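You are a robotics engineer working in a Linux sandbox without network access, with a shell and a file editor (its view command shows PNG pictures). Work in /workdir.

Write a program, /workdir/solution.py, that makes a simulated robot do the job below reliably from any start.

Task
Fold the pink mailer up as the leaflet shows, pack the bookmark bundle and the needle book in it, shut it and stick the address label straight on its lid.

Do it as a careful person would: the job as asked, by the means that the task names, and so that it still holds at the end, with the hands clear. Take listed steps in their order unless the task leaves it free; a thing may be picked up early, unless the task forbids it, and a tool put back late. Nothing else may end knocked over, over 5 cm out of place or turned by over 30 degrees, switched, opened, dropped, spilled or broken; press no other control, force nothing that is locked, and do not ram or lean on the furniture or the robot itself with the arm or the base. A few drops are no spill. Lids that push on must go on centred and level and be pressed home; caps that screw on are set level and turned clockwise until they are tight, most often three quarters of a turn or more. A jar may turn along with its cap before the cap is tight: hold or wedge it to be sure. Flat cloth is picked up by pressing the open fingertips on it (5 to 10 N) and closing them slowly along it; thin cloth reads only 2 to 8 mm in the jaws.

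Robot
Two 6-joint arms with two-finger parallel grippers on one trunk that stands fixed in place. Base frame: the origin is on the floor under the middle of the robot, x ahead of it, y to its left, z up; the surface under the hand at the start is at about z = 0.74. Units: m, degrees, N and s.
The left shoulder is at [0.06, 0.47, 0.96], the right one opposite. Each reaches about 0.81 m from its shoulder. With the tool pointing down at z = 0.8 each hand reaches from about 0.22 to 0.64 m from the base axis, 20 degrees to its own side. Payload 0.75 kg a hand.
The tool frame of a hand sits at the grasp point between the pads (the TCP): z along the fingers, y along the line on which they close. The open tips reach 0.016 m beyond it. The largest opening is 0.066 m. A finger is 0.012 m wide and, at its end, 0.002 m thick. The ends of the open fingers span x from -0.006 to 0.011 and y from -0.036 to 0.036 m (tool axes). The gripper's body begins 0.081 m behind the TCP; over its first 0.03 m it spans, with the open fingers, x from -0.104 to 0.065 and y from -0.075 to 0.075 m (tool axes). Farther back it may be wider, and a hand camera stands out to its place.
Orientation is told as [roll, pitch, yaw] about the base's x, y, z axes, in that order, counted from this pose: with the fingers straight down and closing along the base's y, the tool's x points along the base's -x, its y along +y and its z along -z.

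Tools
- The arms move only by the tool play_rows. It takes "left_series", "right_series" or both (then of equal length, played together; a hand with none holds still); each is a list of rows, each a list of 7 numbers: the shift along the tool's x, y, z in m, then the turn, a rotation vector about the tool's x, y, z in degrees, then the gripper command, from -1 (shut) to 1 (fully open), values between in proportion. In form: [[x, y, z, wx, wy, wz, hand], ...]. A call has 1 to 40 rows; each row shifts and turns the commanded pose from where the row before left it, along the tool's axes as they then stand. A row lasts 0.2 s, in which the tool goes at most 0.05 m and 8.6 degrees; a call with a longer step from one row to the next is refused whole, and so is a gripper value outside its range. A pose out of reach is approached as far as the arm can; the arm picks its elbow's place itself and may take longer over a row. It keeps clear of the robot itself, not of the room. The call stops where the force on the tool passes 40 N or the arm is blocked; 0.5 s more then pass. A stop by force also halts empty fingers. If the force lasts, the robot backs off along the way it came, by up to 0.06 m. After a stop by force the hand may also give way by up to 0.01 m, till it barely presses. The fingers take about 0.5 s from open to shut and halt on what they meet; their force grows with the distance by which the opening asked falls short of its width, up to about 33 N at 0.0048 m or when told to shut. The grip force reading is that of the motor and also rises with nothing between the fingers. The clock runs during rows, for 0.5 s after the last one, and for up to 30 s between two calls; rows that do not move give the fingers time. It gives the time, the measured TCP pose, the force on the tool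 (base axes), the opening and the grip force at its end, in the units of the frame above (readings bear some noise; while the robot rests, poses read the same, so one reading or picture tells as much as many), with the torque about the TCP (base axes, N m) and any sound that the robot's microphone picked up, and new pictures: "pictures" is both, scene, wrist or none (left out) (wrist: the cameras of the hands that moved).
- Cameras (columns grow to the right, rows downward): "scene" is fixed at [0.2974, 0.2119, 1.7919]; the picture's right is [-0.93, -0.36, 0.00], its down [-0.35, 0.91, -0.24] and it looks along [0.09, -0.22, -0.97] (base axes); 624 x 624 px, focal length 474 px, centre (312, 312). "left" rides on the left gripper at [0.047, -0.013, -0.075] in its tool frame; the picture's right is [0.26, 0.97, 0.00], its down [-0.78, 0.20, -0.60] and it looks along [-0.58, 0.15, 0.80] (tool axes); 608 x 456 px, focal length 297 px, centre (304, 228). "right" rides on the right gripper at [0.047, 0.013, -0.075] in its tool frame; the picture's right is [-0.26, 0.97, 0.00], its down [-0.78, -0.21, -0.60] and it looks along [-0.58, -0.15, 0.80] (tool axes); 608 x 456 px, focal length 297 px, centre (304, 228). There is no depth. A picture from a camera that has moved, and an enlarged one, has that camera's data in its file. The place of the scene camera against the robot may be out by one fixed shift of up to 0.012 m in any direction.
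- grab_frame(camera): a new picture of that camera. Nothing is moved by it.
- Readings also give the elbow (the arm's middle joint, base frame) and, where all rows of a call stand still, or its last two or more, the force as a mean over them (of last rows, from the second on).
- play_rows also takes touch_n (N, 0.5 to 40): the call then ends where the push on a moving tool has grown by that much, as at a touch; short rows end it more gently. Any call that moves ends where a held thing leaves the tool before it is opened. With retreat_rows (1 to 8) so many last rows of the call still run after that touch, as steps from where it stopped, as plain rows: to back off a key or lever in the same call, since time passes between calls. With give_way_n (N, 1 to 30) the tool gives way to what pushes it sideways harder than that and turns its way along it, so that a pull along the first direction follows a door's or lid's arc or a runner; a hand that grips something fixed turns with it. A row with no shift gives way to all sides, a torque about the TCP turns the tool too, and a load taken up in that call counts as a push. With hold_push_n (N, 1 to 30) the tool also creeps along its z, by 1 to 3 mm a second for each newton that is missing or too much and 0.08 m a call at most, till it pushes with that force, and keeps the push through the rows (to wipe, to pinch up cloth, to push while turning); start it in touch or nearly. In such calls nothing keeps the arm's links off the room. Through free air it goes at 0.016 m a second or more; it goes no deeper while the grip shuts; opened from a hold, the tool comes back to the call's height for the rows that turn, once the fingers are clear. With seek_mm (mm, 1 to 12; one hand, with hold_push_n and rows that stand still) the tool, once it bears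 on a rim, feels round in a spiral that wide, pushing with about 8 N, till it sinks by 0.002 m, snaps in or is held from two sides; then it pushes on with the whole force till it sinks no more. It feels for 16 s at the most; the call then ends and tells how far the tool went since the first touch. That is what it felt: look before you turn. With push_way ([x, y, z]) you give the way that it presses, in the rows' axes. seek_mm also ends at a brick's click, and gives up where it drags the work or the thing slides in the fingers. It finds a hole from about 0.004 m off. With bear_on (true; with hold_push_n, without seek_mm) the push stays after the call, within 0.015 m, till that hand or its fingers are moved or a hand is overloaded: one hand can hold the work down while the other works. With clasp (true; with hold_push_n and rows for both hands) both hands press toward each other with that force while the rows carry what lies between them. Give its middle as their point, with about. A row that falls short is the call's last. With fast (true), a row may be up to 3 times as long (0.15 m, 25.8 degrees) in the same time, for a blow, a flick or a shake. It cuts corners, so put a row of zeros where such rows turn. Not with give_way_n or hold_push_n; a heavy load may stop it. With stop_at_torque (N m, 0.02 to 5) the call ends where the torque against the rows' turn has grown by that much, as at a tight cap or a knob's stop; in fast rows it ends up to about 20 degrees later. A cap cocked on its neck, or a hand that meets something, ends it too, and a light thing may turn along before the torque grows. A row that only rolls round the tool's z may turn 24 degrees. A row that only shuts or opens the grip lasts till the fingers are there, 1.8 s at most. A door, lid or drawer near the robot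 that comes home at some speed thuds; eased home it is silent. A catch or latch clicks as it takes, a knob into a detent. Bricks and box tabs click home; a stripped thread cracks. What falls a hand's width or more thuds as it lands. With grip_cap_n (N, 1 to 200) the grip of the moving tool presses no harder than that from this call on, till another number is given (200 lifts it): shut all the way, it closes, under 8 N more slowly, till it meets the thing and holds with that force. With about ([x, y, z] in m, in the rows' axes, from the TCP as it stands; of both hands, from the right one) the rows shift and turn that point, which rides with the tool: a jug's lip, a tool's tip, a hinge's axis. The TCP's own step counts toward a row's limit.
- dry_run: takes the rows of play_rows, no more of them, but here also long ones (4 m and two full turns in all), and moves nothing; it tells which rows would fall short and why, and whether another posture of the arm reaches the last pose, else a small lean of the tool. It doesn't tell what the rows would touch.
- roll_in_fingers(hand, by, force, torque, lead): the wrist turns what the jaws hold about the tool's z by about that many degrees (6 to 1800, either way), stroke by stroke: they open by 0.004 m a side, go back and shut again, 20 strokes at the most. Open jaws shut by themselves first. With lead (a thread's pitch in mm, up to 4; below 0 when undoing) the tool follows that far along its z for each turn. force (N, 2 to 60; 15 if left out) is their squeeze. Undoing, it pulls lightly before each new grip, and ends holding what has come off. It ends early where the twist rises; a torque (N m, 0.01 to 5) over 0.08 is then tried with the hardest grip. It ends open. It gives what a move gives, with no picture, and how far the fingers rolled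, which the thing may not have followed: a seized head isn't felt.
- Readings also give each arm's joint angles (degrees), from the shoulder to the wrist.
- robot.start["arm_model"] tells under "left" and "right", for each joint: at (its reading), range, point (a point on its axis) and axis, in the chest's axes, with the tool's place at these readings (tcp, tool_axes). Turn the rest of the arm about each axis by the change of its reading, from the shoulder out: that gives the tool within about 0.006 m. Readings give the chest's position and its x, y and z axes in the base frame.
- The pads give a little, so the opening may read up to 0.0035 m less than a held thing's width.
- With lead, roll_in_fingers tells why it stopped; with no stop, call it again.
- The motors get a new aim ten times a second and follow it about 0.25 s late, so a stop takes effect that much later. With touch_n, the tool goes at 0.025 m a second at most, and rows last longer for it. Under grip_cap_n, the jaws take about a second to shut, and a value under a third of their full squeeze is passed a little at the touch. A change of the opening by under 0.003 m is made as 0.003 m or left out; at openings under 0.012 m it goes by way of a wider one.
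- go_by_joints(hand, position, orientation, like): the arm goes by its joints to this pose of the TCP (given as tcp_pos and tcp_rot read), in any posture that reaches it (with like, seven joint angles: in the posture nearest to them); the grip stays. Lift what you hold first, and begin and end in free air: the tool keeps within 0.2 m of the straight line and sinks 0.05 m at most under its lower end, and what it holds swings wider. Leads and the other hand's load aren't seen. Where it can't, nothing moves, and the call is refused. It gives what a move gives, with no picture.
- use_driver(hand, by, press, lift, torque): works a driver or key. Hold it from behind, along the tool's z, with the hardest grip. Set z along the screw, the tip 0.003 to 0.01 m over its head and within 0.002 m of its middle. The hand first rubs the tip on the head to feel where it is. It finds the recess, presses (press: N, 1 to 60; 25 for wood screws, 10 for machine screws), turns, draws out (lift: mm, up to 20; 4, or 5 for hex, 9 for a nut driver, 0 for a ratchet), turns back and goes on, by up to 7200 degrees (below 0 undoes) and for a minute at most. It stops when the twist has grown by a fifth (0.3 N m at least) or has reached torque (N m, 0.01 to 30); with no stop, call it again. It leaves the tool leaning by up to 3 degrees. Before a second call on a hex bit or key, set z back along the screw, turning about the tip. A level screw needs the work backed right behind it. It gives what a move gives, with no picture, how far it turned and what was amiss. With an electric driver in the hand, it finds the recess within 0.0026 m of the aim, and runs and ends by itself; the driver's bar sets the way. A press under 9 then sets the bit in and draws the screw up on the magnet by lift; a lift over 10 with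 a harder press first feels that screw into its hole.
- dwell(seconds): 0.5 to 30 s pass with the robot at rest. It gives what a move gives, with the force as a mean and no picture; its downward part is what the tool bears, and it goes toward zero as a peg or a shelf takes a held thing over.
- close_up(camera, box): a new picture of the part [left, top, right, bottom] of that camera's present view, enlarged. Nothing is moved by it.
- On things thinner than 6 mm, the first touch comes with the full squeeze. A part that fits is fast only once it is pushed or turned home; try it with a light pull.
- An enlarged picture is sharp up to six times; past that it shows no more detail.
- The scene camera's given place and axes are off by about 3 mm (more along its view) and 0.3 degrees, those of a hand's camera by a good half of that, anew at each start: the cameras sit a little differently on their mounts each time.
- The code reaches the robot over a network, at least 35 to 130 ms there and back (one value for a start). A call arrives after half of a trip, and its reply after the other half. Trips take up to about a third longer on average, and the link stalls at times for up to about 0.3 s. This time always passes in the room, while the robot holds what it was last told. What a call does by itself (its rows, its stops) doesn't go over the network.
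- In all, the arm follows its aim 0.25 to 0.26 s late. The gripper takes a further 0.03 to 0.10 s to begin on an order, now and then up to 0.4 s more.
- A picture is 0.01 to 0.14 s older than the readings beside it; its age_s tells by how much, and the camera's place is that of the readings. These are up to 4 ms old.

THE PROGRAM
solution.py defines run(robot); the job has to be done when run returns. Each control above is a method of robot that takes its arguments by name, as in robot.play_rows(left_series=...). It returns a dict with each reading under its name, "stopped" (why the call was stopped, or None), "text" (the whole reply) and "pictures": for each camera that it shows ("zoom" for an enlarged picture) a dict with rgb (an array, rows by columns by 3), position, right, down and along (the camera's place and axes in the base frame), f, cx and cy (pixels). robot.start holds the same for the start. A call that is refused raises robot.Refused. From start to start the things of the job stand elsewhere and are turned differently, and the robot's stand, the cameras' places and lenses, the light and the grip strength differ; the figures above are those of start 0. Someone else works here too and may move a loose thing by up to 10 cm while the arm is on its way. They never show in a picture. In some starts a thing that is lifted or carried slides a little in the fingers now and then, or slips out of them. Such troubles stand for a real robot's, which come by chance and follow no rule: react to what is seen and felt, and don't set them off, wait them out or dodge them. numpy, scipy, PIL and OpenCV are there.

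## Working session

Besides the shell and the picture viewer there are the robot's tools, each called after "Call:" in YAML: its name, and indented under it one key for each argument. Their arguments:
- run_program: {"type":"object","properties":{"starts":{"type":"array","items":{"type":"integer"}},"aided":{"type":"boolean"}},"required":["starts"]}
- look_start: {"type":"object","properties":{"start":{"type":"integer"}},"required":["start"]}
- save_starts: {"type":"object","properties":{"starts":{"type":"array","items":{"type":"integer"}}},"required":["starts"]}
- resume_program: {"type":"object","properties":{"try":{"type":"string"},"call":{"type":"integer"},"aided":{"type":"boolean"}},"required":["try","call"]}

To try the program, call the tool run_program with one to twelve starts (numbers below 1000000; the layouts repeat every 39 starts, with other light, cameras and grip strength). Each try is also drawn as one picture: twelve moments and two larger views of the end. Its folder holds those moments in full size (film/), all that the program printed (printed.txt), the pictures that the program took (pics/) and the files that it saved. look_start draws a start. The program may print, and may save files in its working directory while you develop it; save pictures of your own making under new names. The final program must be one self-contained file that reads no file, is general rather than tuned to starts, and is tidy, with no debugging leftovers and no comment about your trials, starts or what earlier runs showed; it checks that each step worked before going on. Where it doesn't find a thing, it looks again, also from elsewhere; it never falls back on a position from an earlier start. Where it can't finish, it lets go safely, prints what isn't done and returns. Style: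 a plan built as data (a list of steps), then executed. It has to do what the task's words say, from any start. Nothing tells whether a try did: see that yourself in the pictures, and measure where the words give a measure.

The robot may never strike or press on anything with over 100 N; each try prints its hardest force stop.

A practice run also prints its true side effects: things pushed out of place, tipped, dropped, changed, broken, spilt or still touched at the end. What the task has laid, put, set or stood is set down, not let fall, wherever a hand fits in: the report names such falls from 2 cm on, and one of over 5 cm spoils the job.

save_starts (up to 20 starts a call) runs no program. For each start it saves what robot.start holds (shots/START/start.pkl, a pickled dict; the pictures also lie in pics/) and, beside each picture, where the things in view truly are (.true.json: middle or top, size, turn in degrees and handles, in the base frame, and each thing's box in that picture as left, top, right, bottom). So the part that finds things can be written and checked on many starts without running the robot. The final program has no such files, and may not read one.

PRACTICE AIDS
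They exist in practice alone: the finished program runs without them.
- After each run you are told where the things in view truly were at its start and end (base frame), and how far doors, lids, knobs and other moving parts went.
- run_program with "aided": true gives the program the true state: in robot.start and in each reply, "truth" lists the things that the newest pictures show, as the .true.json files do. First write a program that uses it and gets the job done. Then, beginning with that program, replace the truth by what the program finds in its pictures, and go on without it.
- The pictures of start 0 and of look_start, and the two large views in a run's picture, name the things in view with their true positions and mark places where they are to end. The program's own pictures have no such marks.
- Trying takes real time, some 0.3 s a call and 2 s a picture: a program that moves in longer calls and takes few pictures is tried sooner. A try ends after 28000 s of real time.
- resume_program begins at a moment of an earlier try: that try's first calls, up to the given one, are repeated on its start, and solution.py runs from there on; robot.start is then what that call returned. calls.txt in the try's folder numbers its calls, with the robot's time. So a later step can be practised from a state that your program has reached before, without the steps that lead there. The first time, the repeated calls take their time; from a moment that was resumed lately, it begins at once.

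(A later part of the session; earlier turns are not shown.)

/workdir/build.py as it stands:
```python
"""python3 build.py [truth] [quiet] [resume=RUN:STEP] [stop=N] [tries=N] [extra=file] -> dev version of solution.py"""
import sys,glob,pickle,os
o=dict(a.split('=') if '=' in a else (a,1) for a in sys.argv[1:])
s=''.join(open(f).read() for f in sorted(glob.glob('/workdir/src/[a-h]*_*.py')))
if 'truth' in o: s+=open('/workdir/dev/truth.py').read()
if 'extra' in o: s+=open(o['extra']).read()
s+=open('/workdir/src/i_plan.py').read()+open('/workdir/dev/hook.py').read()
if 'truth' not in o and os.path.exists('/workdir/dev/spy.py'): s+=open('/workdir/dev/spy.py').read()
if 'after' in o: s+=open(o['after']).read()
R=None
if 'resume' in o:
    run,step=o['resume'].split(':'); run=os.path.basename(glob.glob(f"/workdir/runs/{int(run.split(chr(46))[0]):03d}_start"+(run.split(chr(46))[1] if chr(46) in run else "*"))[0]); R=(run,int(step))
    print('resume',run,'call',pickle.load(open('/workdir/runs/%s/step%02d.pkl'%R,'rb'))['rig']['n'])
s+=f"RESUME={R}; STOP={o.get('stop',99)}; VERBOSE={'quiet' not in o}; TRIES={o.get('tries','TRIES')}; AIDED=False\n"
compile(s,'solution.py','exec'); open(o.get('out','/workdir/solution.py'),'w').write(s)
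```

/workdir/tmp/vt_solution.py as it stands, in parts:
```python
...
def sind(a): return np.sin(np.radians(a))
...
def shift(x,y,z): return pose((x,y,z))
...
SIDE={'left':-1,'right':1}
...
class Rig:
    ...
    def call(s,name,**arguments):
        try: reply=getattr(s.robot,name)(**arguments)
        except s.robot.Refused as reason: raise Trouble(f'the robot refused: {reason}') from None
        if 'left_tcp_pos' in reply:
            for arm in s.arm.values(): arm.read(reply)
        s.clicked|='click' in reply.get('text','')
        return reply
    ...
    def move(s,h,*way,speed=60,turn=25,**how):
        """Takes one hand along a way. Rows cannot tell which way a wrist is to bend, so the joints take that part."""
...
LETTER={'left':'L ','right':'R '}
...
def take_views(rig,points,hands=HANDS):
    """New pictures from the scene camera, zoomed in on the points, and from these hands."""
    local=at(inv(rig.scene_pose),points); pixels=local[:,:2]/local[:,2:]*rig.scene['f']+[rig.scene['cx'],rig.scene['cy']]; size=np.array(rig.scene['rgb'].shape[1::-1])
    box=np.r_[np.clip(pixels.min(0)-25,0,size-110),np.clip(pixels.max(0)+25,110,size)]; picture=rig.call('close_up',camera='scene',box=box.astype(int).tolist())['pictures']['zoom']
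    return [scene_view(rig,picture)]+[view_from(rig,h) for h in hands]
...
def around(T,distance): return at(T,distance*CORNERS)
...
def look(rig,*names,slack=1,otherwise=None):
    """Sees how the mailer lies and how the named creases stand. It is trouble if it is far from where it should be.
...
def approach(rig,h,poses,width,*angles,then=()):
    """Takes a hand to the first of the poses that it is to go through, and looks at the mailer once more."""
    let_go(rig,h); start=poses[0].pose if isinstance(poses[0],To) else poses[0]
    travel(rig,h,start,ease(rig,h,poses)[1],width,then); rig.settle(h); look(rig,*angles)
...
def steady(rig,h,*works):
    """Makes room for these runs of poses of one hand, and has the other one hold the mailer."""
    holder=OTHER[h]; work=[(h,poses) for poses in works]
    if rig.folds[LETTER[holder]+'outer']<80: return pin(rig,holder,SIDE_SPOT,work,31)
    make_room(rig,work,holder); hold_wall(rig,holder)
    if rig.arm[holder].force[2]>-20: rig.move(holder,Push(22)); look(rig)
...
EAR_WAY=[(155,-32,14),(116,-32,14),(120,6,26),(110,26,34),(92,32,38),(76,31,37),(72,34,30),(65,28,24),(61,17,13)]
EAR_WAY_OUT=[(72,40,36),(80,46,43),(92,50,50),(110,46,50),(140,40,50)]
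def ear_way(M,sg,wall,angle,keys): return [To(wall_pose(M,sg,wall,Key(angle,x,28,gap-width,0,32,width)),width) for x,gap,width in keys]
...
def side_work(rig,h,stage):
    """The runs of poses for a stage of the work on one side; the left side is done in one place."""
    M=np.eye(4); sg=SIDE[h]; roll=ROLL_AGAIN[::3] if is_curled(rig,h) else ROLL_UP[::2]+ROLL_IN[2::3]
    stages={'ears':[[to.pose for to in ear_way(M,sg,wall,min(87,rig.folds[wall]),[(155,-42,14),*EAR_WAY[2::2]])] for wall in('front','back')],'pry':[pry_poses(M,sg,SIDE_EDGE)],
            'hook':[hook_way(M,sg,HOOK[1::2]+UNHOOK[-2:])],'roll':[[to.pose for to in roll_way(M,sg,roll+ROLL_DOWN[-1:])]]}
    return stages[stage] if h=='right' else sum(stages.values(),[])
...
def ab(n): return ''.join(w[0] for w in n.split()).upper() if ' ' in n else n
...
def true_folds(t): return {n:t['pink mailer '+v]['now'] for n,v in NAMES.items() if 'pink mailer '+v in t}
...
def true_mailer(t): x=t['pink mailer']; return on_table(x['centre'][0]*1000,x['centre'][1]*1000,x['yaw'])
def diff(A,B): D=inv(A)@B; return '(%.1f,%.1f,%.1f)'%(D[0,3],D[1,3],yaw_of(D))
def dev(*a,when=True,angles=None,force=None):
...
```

```bash
cd /workdir; awk '/ == 5 /,/ == 7 /' runs/087_start8/log.txt | cut -c1-200; echo;  awk '/ == 5 /,/ == 7 /' runs/087_start22/log.txt | cut -c1-200
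```

```text
310 449 == 5 fold the left front ear in
313 449 look (-0.1,0.0,0.0) err(-0.5,1.5,-0.2) 1716/60 front=87/999(e87,s0) back=85/85(e85,s1) LFE=-3/-4(e-4,s1)
316 449 look (-0.0,0.1,0.0) err(-0.5,1.6,-0.2) 1708/60
316 449 place 16 [385. -60.] -100
318 456 by joints [-0.1  1.6 -0.3 -0.6 -0.   0.8]
321 464 spot left 16 ((170, 0, 3), 15, 0, 0)
327 470 look (-0.1,-0.8,-0.3) err(-0.6,0.8,0.5) 1564/37
328 472 hold left lag[1 1 1] F[1 2 8]
328 472 spot right 16 ((170, 0, 3), 15, 0, 0)
333 477 look (0.2,-0.0,-0.0) err(-0.4,0.8,-0.5) 1461/34
334 479 hold right lag[-1  0  1] F[ 2 -1 12]
335 481 dragged left lag[1 0 1] F[-3 -1  9]
335 481 dragged right lag[0 2 1] F[-6  4 11]
340 484 look (-4.6,-0.1,-0.3) err(-0.8,1.6,-0.3) 1492/29
346 498 look (-0.1,-0.1,0.1) err(-0.9,1.5,-0.3) 1314/21
347 501 hold right lag[0 1 1] F[-4  3 16]
350 501 look (-0.0,0.0,0.0) err(-1.0,1.5,-0.2) 1287/24
355 507 look (0.1,-0.2,-0.0) err(-0.8,1.3,-0.3) 1516/26 front=87/88(e87,s0) LFE=-3/-4(e-3,s1)
357 512 stop: stopped in row 4 (left hand): the held thing left the tool; the commanded pose is now the 
361 522 squeezed 11.5 lag[ 3 -1  2] F[ 0  4 -6]
365 525 look (1.7,3.1,-2.0) err(-0.6,1.0,-0.3) 1478/27 LFE=93/95(e94,s1)
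365 525 == 6 fold the left back ear in
368 525 look (0.1,0.0,-0.0) err(-0.5,1.1,-0.3) 1478/33 front=85/86(e85,s0) back=83/84(e83,s1) LBE=-34/-34(e-34,s1)
373 530 look (0.1,-0.1,-0.0) err(-0.5,1.0,-0.3) 1509/25 back=83/84(e83,s1) LBE=-34/-34(e-34,s1)
373 530 TROUBLE the left hand cannot reach [514.  34. 763.]
378 535 look (1.2,-0.5,-0.0) err(-0.5,1.3,-0.3) 1498/29 LBE=-34/-34(e100,s1)
378 535 NOT DONE fold the left back ear in
381 535 look (-0.1,-0.1,0.0) err(-0.6,1.2,-0.3) 1529/27 front=85/86(e85,s0) back=84/84(e83,s1) LBE=-34/-34(e-34,s1)
384 535 look (-0.0,0.0,0.0) err(-0.6,1.2,-0.3) 1555/24
384 535 place 15 [385. -60.] -100
386 550 spot left 16 ((170, 0, 3), 15, 0, 0)
392 556 look (0.0,-0.1,0.0) err(-0.6,1.2,-0.3) 1607/29
393 558 hold left lag[1 0 1] F[0 2 6]
393 558 spot right 16 ((170, 0, 3), 15, 0, 0)
398 562 look (0.1,-0.0,0.0) err(-0.5,1.1,-0.3) 1426/29
399 565 hold right lag[-1  0  1] F[ 1 -1  8]
400 566 dragged left lag[3 1 1] F[ 5 13  6]
400 566 dragged right lag[1 3 1] F[ 1 -7 11]
405 569 look (-1.1,0.2,-1.0) err(-0.3,1.3,0.0) 1533/32
411 583 look (-0.4,-0.2,-0.1) err(-0.7,1.1,-0.0) 1243/21
412 585 hold right lag[-1  0  1] F[-1  2 19]
415 585 look (0.1,0.0,0.0) err(-0.6,1.1,-0.0) 1266/17
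422 593 look (0.1,-0.4,0.0) err(-0.5,0.8,-0.0) 1536/24 back=83/84(e83,s1) LBE=-34/-34(e-34,s1)
426 606 squeezed 14.3 lag[ 13 -11  -1] F[-8 -8  2]
430 609 look (1.4,2.3,-1.4) err(-0.7,0.7,0.6) 1464/32 LBE=80/81(e94,s1)
430 609 NOT DONE fold the left back ear in
433 609 look (-0.1,-0.0,-0.0) err(-0.8,0.7,0.5) 1464/27 front=85/86(e85,s0) back=90/90(e90,s1) LBE=80/81(e80,s1)
438 613 look (0.1,-0.1,-0.1) err(-0.8,0.6,0.5) 1413/24 back=90/90(e90,s1) LBE=80/81(e80,s1)
442 626 squeezed 12.3 lag[14 -9  4] F[ -9 -11   4]
446 629 look (0.0,-1.0,0.7) err(-1.0,0.6,0.2) 1506/30 LBE=88/89(e94,s1)
446 629 == 7 raise the left side

280 427 == 5 fold the left front ear in
283 427 look (0.2,0.0,0.0) err(3.3,4.4,-0.5) 1632/64 front=89/999(e89,s0) back=87/87(e87,s0) LFE=-11/-12(e-11,s1)
286 427 look (-0.0,0.1,-0.0) err(3.2,4.5,-0.5) 1661/66
288 433 by joints [ 0.2  1.4  0.2  0.2 -0.2 -0.4]
290 437 tight way right -2
295 445 look (2.3,-1.8,-0.2) err(3.2,4.5,0.3) 1723/32
296 448 hold right lag[0 0 0] F[-10   7  13]
299 448 look (0.3,-0.1,-0.1) err(3.5,4.3,0.2) 1722/26
304 454 look (0.2,0.1,0.0) err(3.7,4.5,0.2) 1527/28 front=89/90(e89,s0) LFE=-11/-12(e-11,s1)
308 467 squeezed 11.3 lag[3 1 3] F[ 0  5 -8]
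312 470 look (2.3,2.4,-1.8) err(4.1,4.7,0.4) 1453/26 LFE=96/95(e94,s1)
312 470 == 6 fold the left back ear in
315 470 look (-0.1,-0.1,0.0) err(4.0,4.6,0.4) 1452/37 front=86/87(e86,s0) back=86/86(e86,s0) LBE=-29/-28(e-29,s1)
322 476 look (0.0,0.1,-0.2) err(4.0,4.7,0.3) 1525/46 back=86/86(e86,s1) LBE=-29/-29(e-29,s1)
326 489 squeezed 12.7 lag[ 19 -15  -3] F[-7 -7  4]
330 493 look (-3.8,-22.5,12.3) err(4.5,3.1,-0.4) 1218/21 LBE=3/4(e94,s1)
330 493 TROUBLE the mailer has moved
332 497 NOT DONE fold the left back ear in
335 497 look (0.7,1.5,0.1) err(4.1,2.7,-0.4) 1450/27 front=87/87(e86,s0) back=90/89(e91,s0) LBE=3/4(e3,s1)
338 497 look (-0.1,0.0,-0.0) err(4.1,2.7,-0.4) 1458/23
338 497 place 20 [385.  50.] -90
340 510 spot left 16 ((170, 0, 3), 15, 0, 0)
345 514 look (0.0,0.1,-0.0) err(4.1,2.8,-0.4) 1132/31
346 517 hold left lag[ 0 -1 -1] F[ 1  4 10]
346 517 spot right 16 ((120, 0, 3), 15, -45, 0)
353 524 look (-0.5,-0.3,0.1) err(3.6,3.6,-0.3) 996/42
354 526 hold right lag[-1  1  0] F[0 0 6]
355 528 dragged left lag[0 0 0] F[-4 -7 18]
355 528 dragged right lag[-2  2  1] F[-6  3  8]
360 531 look (-0.0,-0.4,0.2) err(4.0,3.6,0.2) 1353/55
366 544 look (0.1,-0.1,0.0) err(4.1,3.5,0.3) 1473/26
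367 546 hold right lag[-1  1  0] F[-6  4 16]
370 546 look (0.3,-0.1,0.0) err(4.4,3.4,0.3) 1397/31
375 552 look (0.5,0.0,-0.0) err(4.9,3.4,0.2) 1339/35 back=89/88(e89,s0) LBE=3/4(e3,s1)
379 565 squeezed 12.0 lag[ 5 -2  2] F[-5 -4  4]
383 568 look (0.2,-1.3,0.5) err(4.2,4.1,-0.2) 1378/26 LBE=96/95(e94,s1)
383 568 == 7 raise the left side
```

```bash
cd /workdir; grep -h "squeezed" runs/08[07]_*/log.txt | grep -v "squeezed$" | awk '{k=(NR-1)%4; printf "%s%s", $0, "\n"}' | cut -d' ' -f3- | head -0; for d in runs/08[07]_*; do echo -n "${d:5}: "; awk '/ == 6 /,/ == 7 /' $d/log.txt | grep -E "squeezed|LBE.*back|back.*LBE" | cut -d' ' -f3- | sed 's/look ([^)]*) err([^)]*) [0-9/]*//; s/(e[^)]*)//g; s/front=[0-9/]*//' | tail -n +2 | tr '\n' '|' | cut -c1-200; echo -n " ;; ";  awk '/ == 10 /,/ == 11 /' $d/log.txt | grep -E "squeezed" | cut -d' ' -f4- | tr '\n' '|'; echo; done | grep -v '^$'; cd tmp; python3 see.py 87.22 300 1 322 330
```

```text
080_start1:  back=82/82 LBE=-32/-32|squeezed 12.6 lag[ 19 -16   1] F[-10  -8   4]|  back=88/89 LBE=34/32| back=83/83 LBE=33/31|squeezed 13.9 lag[ 11 -10   5] F[-7 -4  3]|
 ;; 12.6 lag[ 1 -2  2] F[ 4 -5  5]|
080_start10:  back=83/82 LBE=-28/-28|squeezed 11.6 lag[ 6 -6 -2] F[-6 -6  4]|
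 ;; 11.8 lag[-7 -8  1] F[ 8 -6  4]|
080_start15:  back=81/80 LBE=-27/-27|squeezed 11.5 lag[ 6 -6  1] F[-7 -8  5]|
 ;; 14.1 lag[-4 -3  3] F[ 6 -7  4]|
080_start28:  back=81/82 LBE=-26/-26|squeezed 11.2 lag[ 3 -3  1] F[-4 -7  5]|
 ;; 13.5 lag[-5 -5  4] F[ 6 -3  5]|
080_start36:  back=82/83 LBE=-25/-25|squeezed 12.0 lag[ 3 -4  1] F[ -5 -10   4]|
 ;; 13.2 lag[-2 -2  4] F[ 6 -7  4]|
080_start46:  back=81/82 LBE=-31/-31|squeezed 13.3 lag[ 3 -3  1] F[-5 -8  4]|
 ;; 13.0 lag[-4 -6  1] F[ 3 -6  4]|
080_start50:  back=80/80 LBE=-25/-25|squeezed 12.5 lag[10 -7  4] F[-8 -9  5]|
 ;; 13.0 lag[-1  0  4] F[ 4 -6  4]|
080_start65:   back=84/84 LBE=-32/999| back=82/82 LBE=-29/-29|squeezed 11.4 lag[ 4 -5  3] F[-5 -7  5]|
 ;; 11.7 lag[-3 -4  2] F[ 5 -5  4]|
087_start13:  back=83/84 LBE=-29/-29|squeezed 13.2 lag[ 1 -3  3] F[-3 -7  4]|
 ;; 14.3 lag[-5 -6 -1] F[ 7 -7  5]|
087_start18:  back=82/83 LBE=-26/-26|squeezed 13.4 lag[ 2 -4 -2] F[-4 -4  3]|
 ;; 13.1 lag[-8 -4  2] F[ 5 -8  4]|
087_start19:  ;; 
087_start20:  back=83/83 LBE=-24/-24|squeezed 12.7 lag[ 5 -4 -3] F[-5 -8  3]|
 ;; 12.1 lag[-2 -2  1] F[ 7 -7  5]|
087_start22:  back=86/86 LBE=-29/-29|squeezed 12.7 lag[ 19 -15  -3] F[-7 -7  4]|  back=90/89 LBE=3/4| back=89/88 LBE=3/4|squeezed 12.0 lag[ 5 -2  2] F[-5 -4  4]|
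 ;; 13.0 lag[-3 -3  0] F[ 8 -9  5]|
087_start23:  back=83/83 LBE=-34/-34|squeezed 13.0 lag[11 -9  5] F[-7 -9  4]|
 ;; 12.7 lag[-2 -3  2] F[ 5 -6  4]|
087_start4:  back=83/83 LBE=-31/-30|squeezed 12.4 lag[11 -8  6] F[-9 -9  4]|
 ;; 13.2 lag[-3 -2  0] F[ 3 -6  4]|
087_start6:  back=83/83 LBE=-33/-32|squeezed 13.5 lag[12 -8  5] F[-8 -5  3]|
 ;; 14.0 lag[-2  1 -1] F[ 3 -5  4]|
087_start8:  back=83/84 LBE=-34/-34|  back=84/84 LBE=-34/-34| back=83/84 LBE=-34/-34|squeezed 14.3 lag[ 13 -11  -1] F[-8 -8  2]|  back=90/90 LBE=80/81| back=90/90 LBE=80/81|squeezed 12.3 lag[14 -9  4] F[ -9 -11  
 ;; 12.6 lag[-4 -1  3] F[ 3 -8  3]|
087_start9:  back=83/84 LBE=-33/-32|squeezed 11.5 lag[ 11 -11   3] F[ -8 -10   5]|
 ;; 11.8 lag[ 0 -2  1] F[ 5 -7  5]|
```

View /workdir/tmp/sheet.png

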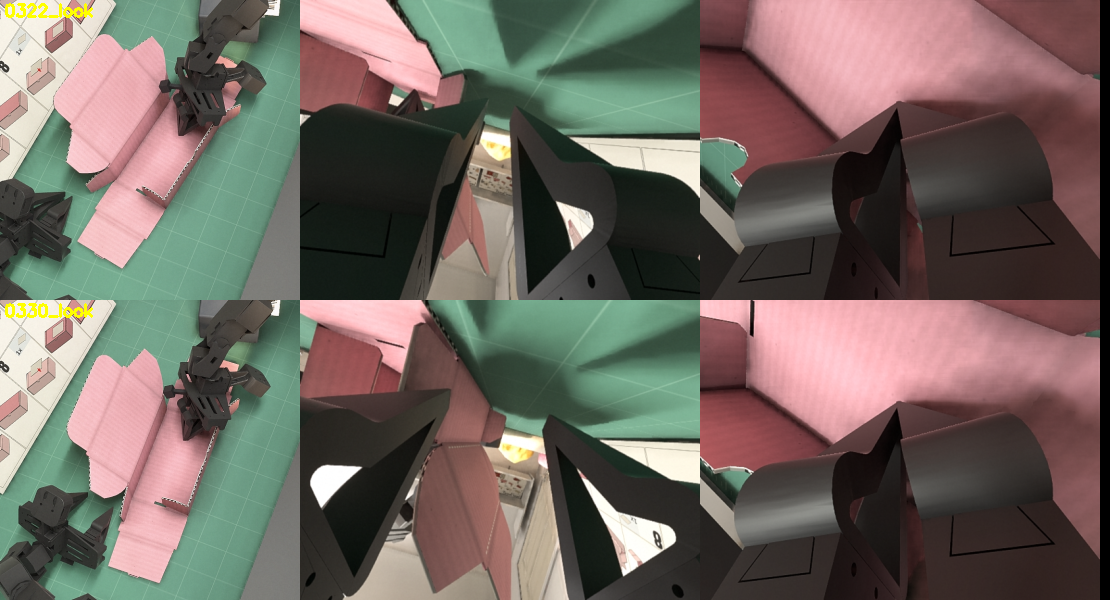

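```bash
cd /workdir; cat dev/hook.py; ls tmp/*.py | tr '\n' ' '; cat tmp/sub.py; cat dev/mont.py
```

```text
# ---------------------------------------------------------------- dev: logging, truth, recording, resume
import pickle,time,os
FAKE=False; RIG=None; LOG=None
NAMES={'front':'front wall','back':'back wall','lid':'lid','tuck':'tuck flap'}
for s_,n_ in(('R','right'),('L','left')):
    for a_,b_ in(('front ear','front ear'),('back ear','back ear'),('outer','outer wall'),('top','wall top'),('inner','inner wall'),('wing','lid wing')): NAMES[s_+' '+a_]=n_+' '+b_
_init,_call=Rig.__init__,Rig.call
def _init2(s,robot):
    global RIG; RIG=s; s.n=0; s.t=0; s.truth={}; s.fresh={}; s.step=''; _init(s,robot); s.truth={x['name']:x for x in robot.start.get('truth',[])}
def _call2(s,name,**k):
    s.n+=1; r=_call(s,name,**k); s.t=r.get('time_s',s.t)
    if name in('play_rows','dwell','go_by_joints'): s.fresh={}; s.last=r
    if r.get('pictures'): t={x['name']:x for x in r.get('truth',[])}; s.truth.update(t); s.fresh.update(t)
    if r.get('stopped'): dev('stop:',r['stopped'][:90])
    for l in r.get('text','').split('\n'):
        if 'heard' in l: dev(l[:80])
        elif l and name in('play_rows','go_by_joints','dwell') and not l.startswith(('left_','right_','chest','time_s','stopped','stops so')) and 'joints allow' not in l: dev('NOTE',len(k.get('left_series',k.get('right_series',[]))),l[:200])
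    return r
Rig.__init__,Rig.call=_init2,_call2
def ab(n): return ''.join(w[0] for w in n.split()).upper() if ' ' in n else n
def get_truth(rig,names):
    for cam in('scene','left','right'):
        if AIDED and not FAKE and not all(n in rig.fresh for n in names): rig.call('grab_frame',camera=cam)
    return rig.fresh if not FAKE else rig.truth
def true_folds(t): return {n:t['pink mailer '+v]['now'] for n,v in NAMES.items() if 'pink mailer '+v in t}
def true_pose(x): return shift(*np.array(x['centre'])*1000)@Rz(x['yaw'])
def true_mailer(t): x=t['pink mailer']; return on_table(x['centre'][0]*1000,x['centre'][1]*1000,x['yaw'])
def diff(A,B): D=inv(A)@B; return '(%.1f,%.1f,%.1f)'%(D[0,3],D[1,3],yaw_of(D))
def dev(*a,when=True,angles=None,force=None):
    global LOG
    if not when: return
    rig=RIG; line=' '.join(map(str,a))
    if angles and AIDED and VERBOSE and not FAKE:
        names=[angles] if isinstance(angles,str) else angles; f=true_folds(get_truth(rig,['pink mailer '+NAMES[n] for n in names]))
        line+=' '+' '.join(f'{ab(n)}={f[n]:.0f}' for n in names if n in f)
    if force and not FAKE:
        R=rig.mailer[:3,:3].T; line+=' lag%s F%s'%((R@rig.arm[force].lag()).round().astype(int),(R@rig.last[force+'_contact_force']).round().astype(int))
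    if FAKE: return rig.robot.note(line)
    LOG=LOG or open('log.txt','w'); LOG.write(f'{rig.n} {rig.t:.0f} {line}\n'); LOG.flush()
def state_of(rig): return dict(rig={n:v for n,v in rig.__dict__.items() if n not in('robot','arm')},arm={h:dict(a.__dict__) for h,a in rig.arm.items()})
def plain(x):
    if isinstance(x,Load): return ('Load',*x)
    return {k:plain(v) for k,v in x.items()} if isinstance(x,dict) else x
def restore(robot,d):
    global RIG
    rig=RIG=Rig.__new__(Rig); rig.locked=set(); rig.__dict__.update(d['rig']); rig.robot=robot; rig.arm={}
    for h in HANDS:
        a=rig.arm[h]=Arm.__new__(Arm); a.__dict__.update(d['arm'][h])
        a.usual_offset=getattr(a,'usual_offset',a.offset)
        if a.carries: a.carries=Load(*a.carries[1:])
    return rig
def packed(c): return dict(c,rgb=cv2.imencode('.png',c['rgb'])[1])
def record(rig,kind,pictures,**k):
    if FAKE: return
    d=state_of(rig); d['rig']=dict(d['rig'],scene=dict(rig.scene,rgb=None),last=None)
    pickle.dump(plain(dict(d,kind=kind,pictures={n:packed(c) for n,c in pictures.items()},**k)),open(f'rec_{rig.n:04d}_{kind}.pkl','wb'))
def run(robot):
    global AIDED
    AIDED='truth' in robot.start; first=0
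    if RESUME: rig=restore(robot,pickle.load(open('/workdir/runs/%s/step%02d.pkl'%RESUME,'rb'))); first=RESUME[1]
    else: rig=Rig(robot)
    t0=time.time()
    for number,step in list(enumerate(PLAN))[first:STOP]:
        rig.step=step.name; dev('==',number,step.name)
        if not FAKE: pickle.dump(plain(state_of(rig)),open('step%02d.pkl'%number,'wb'))
        if not carry_out(rig,step): print('FAILED',number,step.name); break
    else:
        if not FAKE: pickle.dump(plain(state_of(rig)),open('step%02d.pkl'%(number+1),'wb'))
    dev('== end')
    if not FAKE: print('calls',rig.n,'sim',round(rig.t),'real',round(time.time()-t0))
tmp/all.py tmp/c1.py tmp/cal.py tmp/cal2.py tmp/cls.py tmp/col.py tmp/dp.py tmp/e1.py tmp/e2.py tmp/e3.py tmp/e4.py tmp/e5.py tmp/e6.py tmp/e_vision_old.py tmp/ed1.py tmp/ed2.py tmp/ed3.py tmp/ed4.py tmp/f1.py tmp/f2.py tmp/f3.py tmp/f4.py tmp/fake_solution.py tmp/final_out.py tmp/fr.py tmp/g.py tmp/g1.py tmp/g2.py tmp/g3.py tmp/geo.py tmp/h1.py tmp/h2.py tmp/h3.py tmp/keep.py tmp/l1.py tmp/l2.py tmp/lab.py tmp/lay.py tmp/lib.py tmp/ortho.py tmp/r.py tmp/r1.py tmp/r2.py tmp/r3.py tmp/rec.py tmp/rp.py tmp/sab.py tmp/see.py tmp/st.py tmp/sub.py tmp/tr.py tmp/v1.py tmp/v2.py tmp/v3.py tmp/v4.py tmp/v5.py tmp/vt.py tmp/vt_solution.py tmp/w1.py tmp/w2.py tmp/w3.py tmp/w4.py tmp/x1.py tmp/x2.py tmp/x3.py tmp/x4.py tmp/y1.py tmp/y2.py tmp/z.py def sub(p,a,b):
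    p=p if p[0]=='/' else '/workdir/'+p; s=open(p).read(); assert s.count(a)==1,(p,s.count(a),a); open(p,'w').write(s.replace(a,b))
def cut(p,a,b,new):
    """replace from the start of a up to (not including) b"""
    p='/workdir/'+p; s=open(p).read(); assert s.count(a)==1,(p,s.count(a),a); i=s.index(a); j=s.index(b,i+1) if b else len(s); open(p,'w').write(s[:i]+new+s[j:])
import sys,glob
from PIL import Image, ImageDraw
# usage: mont.py out cols scale files...
out,cols,sc=sys.argv[1],int(sys.argv[2]),float(sys.argv[3]); fs=sys.argv[4:]
ims=[Image.open(f).convert('RGB') for f in fs]
ims=[i.resize((int(i.width*sc),int(i.height*sc)),Image.LANCZOS) for i in ims]
w=max(i.width for i in ims);h=max(i.height for i in ims)
M=Image.new('RGB',(w*cols,h*((len(ims)+cols-1)//cols)))
for k,(i,f) in enumerate(zip(ims,fs)):
    ImageDraw.Draw(i).text((3,3),f.split('/')[-1][:-4],fill=(255,255,0),font_size=14,stroke_width=1,stroke_fill=0); M.paste(i,((k%cols)*w,(k//cols)*h))
M.save(out)
```

```bash
cd /workdir; cat > tmp/ex_ear.py <<'E'
def snap(rig,tag,hands=('left',)):
    v=take_views(rig,around(rig.mailer@shift(-70,50,40),70),hands); im=np.hstack([cv2.resize(x.picture['rgb'],None,fx=300/x.picture['rgb'].shape[0],fy=300/x.picture['rgb'].shape[0],interpolation=cv2.INTER_AREA) for x in v])
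    cv2.imwrite(f'snap_{rig.n:04d}_{tag}.png',im[...,::-1]); f=true_folds(rig.fresh)
    dev(tag,round(rig.arm[hands[0]].opening,1),diff(rig.mailer,true_mailer(rig.fresh)) if 'pink mailer' in rig.fresh else '',*[f'{ab(n)}={f[n]:.0f}' for n in('back','lid','L back ear','L wing') if n in f],force=hands[0])
def fold_ear(rig,h,wall):
    ear=LETTER[h]+wall+' ear'; look(rig,'front','back',ear); steady(rig,h,*side_work(rig,h,'ears'))
    def way(keys): return ear_way(rig.mailer,SIDE[h],wall,rig.folds[wall],keys)
    def way_behind_ear(): gap=min(-24,47*sind(rig.folds[ear])-14); return [(x,gap,width) for x,_,width in EAR_WAY[:2]]
    approach(rig,h,way(way_behind_ear()+EAR_WAY[2:]),14,wall,ear); dev(rig.folds['lid'],rig.folds['L wing'])
    for key in way_behind_ear()+EAR_WAY[2:]: rig.move(h,*way([key]),speed=40); snap(rig,'%d_%d_%d'%key)
    rig.call('dwell',seconds=6); rig.folds[ear]=94; rig.move(h,*way(EAR_WAY_OUT),speed=40)
E
python3 build.py extra=tmp/ex_ear.py resume=87.22:6 stop=7 tries=1
```

```text
resume 087_start22 call 312
```

Call:
resume_program:
  try: "087_start22"
  call: 312
  aided: true

```text
start 22: the program ran to its end; ended at 499 s after 42 calls; force stops 0; side effects: order box is still touched; picture: runs/088_start22/film.png
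truly, at the start (base frame, m): pink mailer middle [0.256, 0.065, 0.741], turned -74.0 degrees; bookmark bundle middle [0.362, 0.523, 0.753], turned -13.0 degrees; pink mailer inside top [0.26, 0.066, 0.743], turned -74.0 degrees; needle book middle [0.334, 0.422, 0.753], turned -19.0 degrees; address label middle [0.336, -0.269, 0.815], turned -75.0 degrees; pink mailer back wall middle [0.334, 0.087, 0.741], turned to -0.0 degrees (shut 90.0, open 0.0); pink mailer right outer wall middle [0.289, -0.051, 0.741], turned to -0.0 degrees (shut 90.0, open 0.0); pink mailer right back ear middle [0.363, -0.019, 0.741], turned to 0.0 degrees (shut 90.0, open 0.0); pink mailer front wall middle [0.179, 0.043, 0.741], turned to 0.0 degrees (shut 90.0, open 0.0); pink mailer right wall top middle [0.298, -0.083, 0.741], turned to -0.0 degrees (shut 90.0, open 0.0); pink mailer right front ear middle [0.21, -0.063, 0.741], turned to -0.0 degrees (shut 90.0, open 0.0); pink mailer lid middle [0.411, 0.109, 0.741], turned to -0.0 degrees (shut 90.0, open 0.0); pink mailer left back ear middle [0.303, 0.192, 0.741], turned to 0.0 degrees (shut 90.0, open 0.0); pink mailer left outer wall middle [0.223, 0.181, 0.741], turned to -0.0 degrees (shut 90.0, open 0.0); pink mailer right lid wing middle [0.439, 0.012, 0.741], turned to 0.0 degrees (shut 90.0, open 0.0); pink mailer right inner wall middle [0.307, -0.113, 0.741], turned to -0.0 degrees (shut 90.0, open 0.0)
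truly, at the end (base frame, m): pink mailer middle [0.39, 0.052, 0.741], turned -100.0 degrees; bookmark bundle middle [0.362, 0.523, 0.753], turned -13.0 degrees; pink mailer inside top [0.394, 0.051, 0.743], turned -100.0 degrees; address label middle [0.336, -0.269, 0.815], turned -75.0 degrees; pink mailer left wall top middle [0.416, 0.203, 0.742], turned to 0.9 degrees (shut 90.0, open 0.0); pink mailer left outer wall middle [0.41, 0.171, 0.741], turned to 0.0 degrees (shut 90.0, open 0.0); pink mailer left inner wall middle [0.421, 0.235, 0.742], turned to 0.2 degrees (shut 90.0, open 0.0); pink mailer left back ear middle [0.434, 0.13, 0.77], turned to 97.2 degrees (shut 90.0, open 0.0); pink mailer front wall middle [0.337, 0.061, 0.771], turned to 87.0 degrees (shut 90.0, open 0.0); pink mailer right outer wall middle [0.369, -0.067, 0.742], turned to 0.1 degrees (shut 90.0, open 0.0); pink mailer back wall middle [0.442, 0.043, 0.771], turned to 87.7 degrees (shut 90.0, open 0.0); pink mailer right front ear middle [0.311, -0.044, 0.769], turned to -22.1 degrees (shut 90.0, open 0.0); pink mailer left lid wing middle [0.483, 0.138, 0.845], turned to 13.2 degrees (shut 90.0, open 0.0); pink mailer right back ear middle [0.437, -0.063, 0.769], turned to -35.9 degrees (shut 90.0, open 0.0); pink mailer left front ear middle [0.374, 0.141, 0.771], turned to 95.3 degrees (shut 90.0, open 0.0); pink mailer right wall top middle [0.364, -0.099, 0.742], turned to 0.8 degrees (shut 90.0, open 0.0)
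truly, parts that move: pink mailer back wall turns from 90 (shut) to 0 (open) degrees: -0 at the start, -0.1 to 155.9 on the way, 87.7 at the end; pink mailer right outer wall turns from 90 (shut) to 0 (open) degrees: -0 at the start, -0.1 to 1.8 on the way, 0.1 at the end; pink mailer right back ear turns from 90 (shut) to 0 (open) degrees: 0 at the start, -63.3 to 0.2 on the way, -35.9 at the end; pink mailer front wall turns from 90 (shut) to 0 (open) degrees: 0 at the start, 0 to 150.2 on the way, 87 at the end; pink mailer right wall top turns from 90 (shut) to 0 (open) degrees: -0 at the start, -0.3 to 0.9 on the way, 0.8 at the end; pink mailer right front ear turns from 90 (shut) to 0 (open) degrees: -0 at the start, -42 to 0.2 on the way, -22.1 at the end; pink mailer lid turns from 90 (shut) to 0 (open) degrees: -0 at the start, -61.1 to 5.3 on the way, -30.9 at the end; pink mailer left back ear turns from 90 (shut) to 0 (open) degrees: 0 at the start, -63.3 to 164.7 on the way, 97.2 at the end
calls 354 sim 498 real 35
```

```bash
cd /workdir; cat runs/088_start22/log.txt | cut -c1-160; python3 dev/mont.py tmp/sheet.png 2 .85 runs/088_start22/snap_*.png
```

```text
312 470 == 6 fold the left back ear in
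315 470 look (-0.2,-0.1,-0.0) err(3.9,4.6,0.4) 1471/33 front=86/87(e86,s0) back=86/86(e86,s0) LBE=-30/-28(e-29,s1)
322 476 look (0.1,0.1,-0.1) err(4.0,4.7,0.3) 1539/57 back=87/86(e86,s1) LBE=-29/-29(e-30,s1)
322 476 -34.275701313971 11.639889592689748
325 477 155_-36_14 13.6 (-4.0,-4.7,-0.3) back=86 LBE=-29 LW=13 lag[-1  0  1] F[ 0 -1 -6]
328 479 116_-36_14 13.6 (-4.0,-4.7,-0.3) back=86 LBE=-29 LW=13 lag[-1  1 -2] F[ -2 -10   5]
331 480 120_6_26 26.3 (-4.0,-4.7,-0.3) back=94 LBE=12 LW=13 lag[1 0 0] F[  2  13 -10]
334 482 110_26_34 34.2 (-3.0,-4.5,-0.3) back=94 LBE=40 LW=13 lag[ 4 -3  0] F[ 0 14 -9]
337 483 92_32_38 37.0 (-3.0,-4.5,-0.3) back=93 LBE=76 LW=13 lag[ 5 -3  0] F[ 0 12 -8]
340 485 76_31_37 37.1 (-3.0,-4.5,-0.3) back=80 LBE=113 LW=14 lag[ 2 -4 -2] F[ -5 -10   6]
343 486 72_34_30 30.2 (-3.0,-4.5,-0.3) back=84 LBE=117 LW=13 lag[ 4 -5  0] F[ 0 12 -9]
346 487 65_28_24 24.5 (-3.0,-4.5,-0.3) back=82 LBE=128 LW=22 lag[ 9 -7 -3] F[ -7 -10   5]
349 488 61_17_13 11.5 (-3.0,-4.5,-0.3) back=87 lid=-31 LBE=164 LW=18 lag[ 4 -5 -2] F[ -5 -11   4]
354 498 look (0.8,-0.4,-0.0) err(3.8,4.2,0.2) 1459/31 LBE=98/97(e94,s1)
354 498 == end
```

View /workdir/tmp/sheet.png

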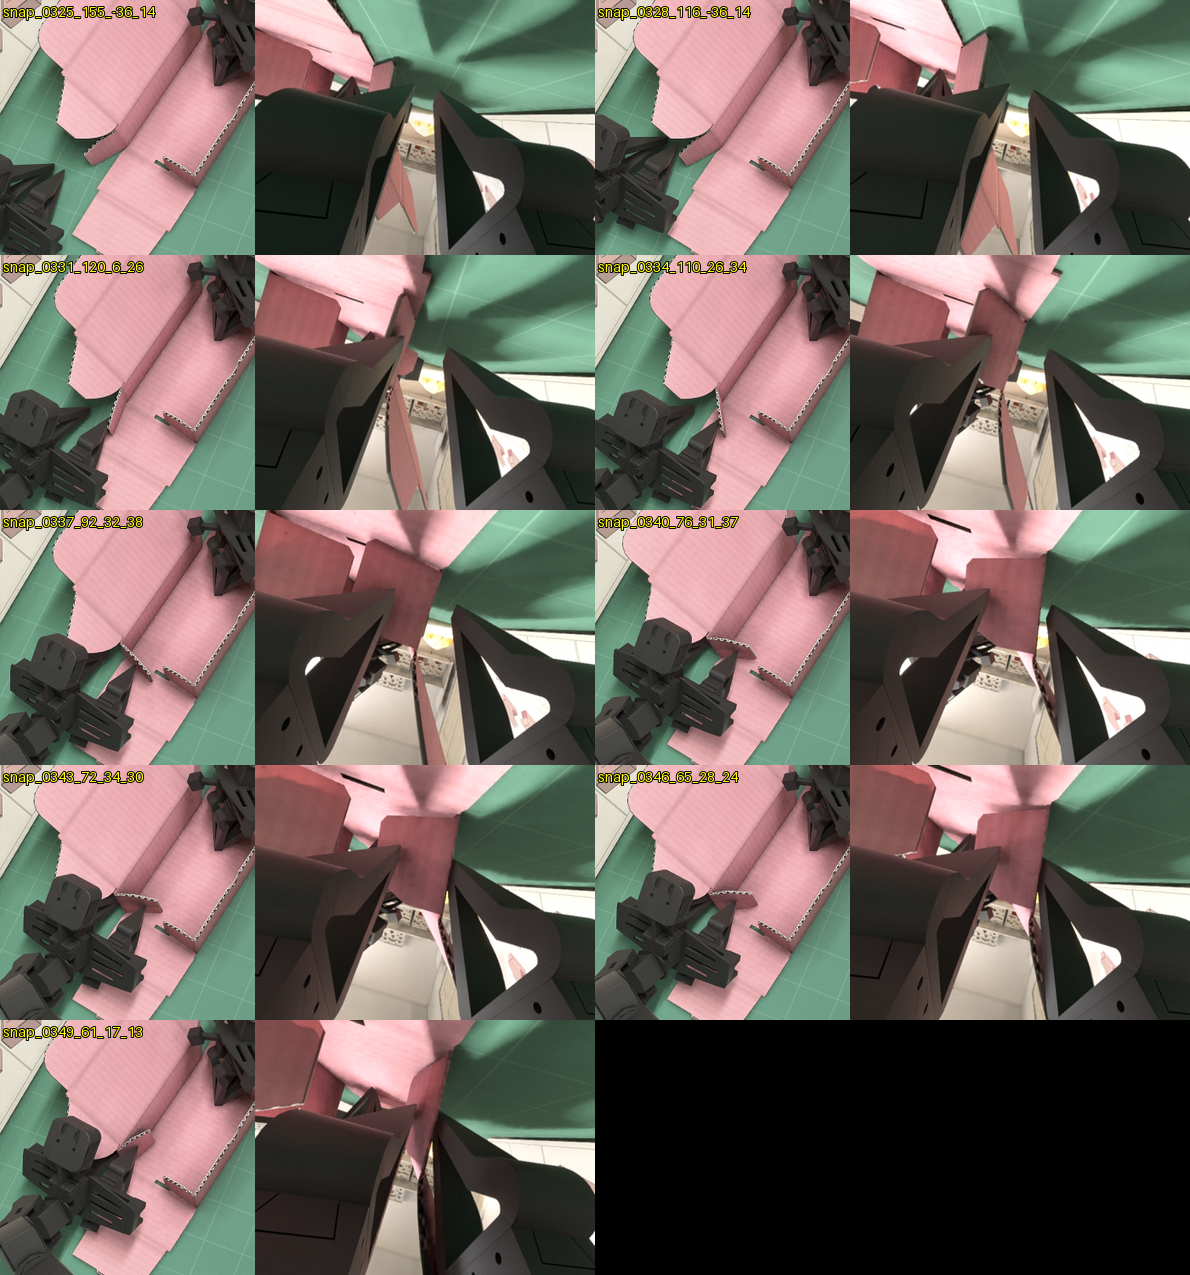

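```bash
cd /workdir; for d in runs/08[07]_*; do echo -n "${d:5}: "; awk '/ == 1 /,/ == 2 /' $d/log.txt | grep -E "W=[0-9]+/[0-9]+.e4|push (0|2|15) |back=[0-9]+/[0-9]+.e3" | cut -d' ' -f3- | sed 's/look (\([^)]*\)) err([^)]*) [0-9/]*//; s/(e[^)]*)//g; s/push [0-9]* [-0-9.]* //; s/F\[[^]]*\]//; s/lid=.*//' | tr '\n' '|' | cut -c1-200; done
```

```text
080_start1:  RW=11/10|lag[ 0 -1 -1] |lag[-7 -7 -1] |lag[-7 -5  3] |lag[-3 -3  3] | back=31/31 |
080_start10:  LW=10/11|lag[ 0  1 -1] |lag[ 0  1 -1] |lag[ 5 -2  4] |lag[ 1 -5 -1] | back=31/32 |
080_start15:  LW=10/10|lag[0 1 0] |lag[1 1 1] |lag[ 6 -3  2] |lag[ 3 -3  0] | back=31/31 |
080_start28:  LW=10/10|lag[ 0 -1 -1] |lag[11 -7 -1] |lag[ 13 -10   3] |lag[ 4 -3  5] | back=29/30 |
080_start36:  LW=11/10|lag[ 0 -1 -1] |lag[ 9 -7 -1] |lag[10 -8  3] |lag[ 4 -5  3] | back=29/29 |
080_start46:  LW=10/10|lag[0 0 0] |lag[2 1 1] |lag[10 -3  2] |lag[ 6 -1  5] | back=27/28 |
080_start50:  RW=5/5| RW=9/10|lag[ 0 -2 -1] |lag[-1 -1 -1] |lag[-4 -4  3] |lag[-2 -3  3] | back=29/31 |
080_start65:  LW=9/10|lag[0 1 0] |lag[ 4 -1  0] |lag[ 8 -4  3] |lag[ 4 -4  3] | back=30/30 |
087_start13:  LW=12/11|lag[-1 -1 -1] |lag[1 0 1] |lag[ 8 -6  2] |lag[ 4 -4  2] | back=29/30 |
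087_start18:  LW=9/9|lag[ 0 -1 -1] |lag[ 9 -5  0] |lag[10 -4  4] |lag[ 5 -2  4] | back=26/28 |
087_start19:  LW=7/5|lag[-1  0 -1] |lag[1 0 0] |lag[1 0 0] |lag[ 0 -1  2] |lag[ 0 -2 -4] |lag[ 4 -1  2] |lag[ 9 -5  2] |lag[ 4 -2  6] | front=33/0 back=19/20 |
087_start20:  LW=8/8|lag[0 0 0] |lag[0 1 1] |lag[ 4 -3  4] |lag[ 1 -3  1] | back=31/31 |
087_start22:  LW=10/10|lag[ 1 -1 -1] |lag[10 -7 -1] |lag[ 8 -6  4] |lag[ 3 -4  1] | back=30/30 |
087_start23:  RW=9/9|lag[ 0 -3 -2] |lag[-9 -8 -1] |lag[-9 -5  4] |lag[-4 -6  2] | back=30/32 |
087_start4:  RW=11/10|lag[ 1 -1 -1] |lag[-4 -2  0] |lag[-8 -5  2] |lag[-3 -4  3] | back=30/30 |
087_start6:  RW=11/11|lag[ 1 -1 -2] |lag[-1 -1 -1] |lag[-7 -5  2] |lag[-3 -4  4] | back=29/30 |
087_start8:  RW=10/10|lag[ 0  0 -2] |lag[-11  -8  -2] | back=3/0 |lag[ 0 -1 -2] |lag[-10  -7  -2] |lag[-11  -9   3] |lag[-5 -3  4] | back=30/31 |
087_start9:  RW=9/10|lag[ 0  0 -1] |lag[-2  0  0] |lag[-11  -4   3] |lag[-4 -1  4] | back=25/28 | back=29/32 |
```

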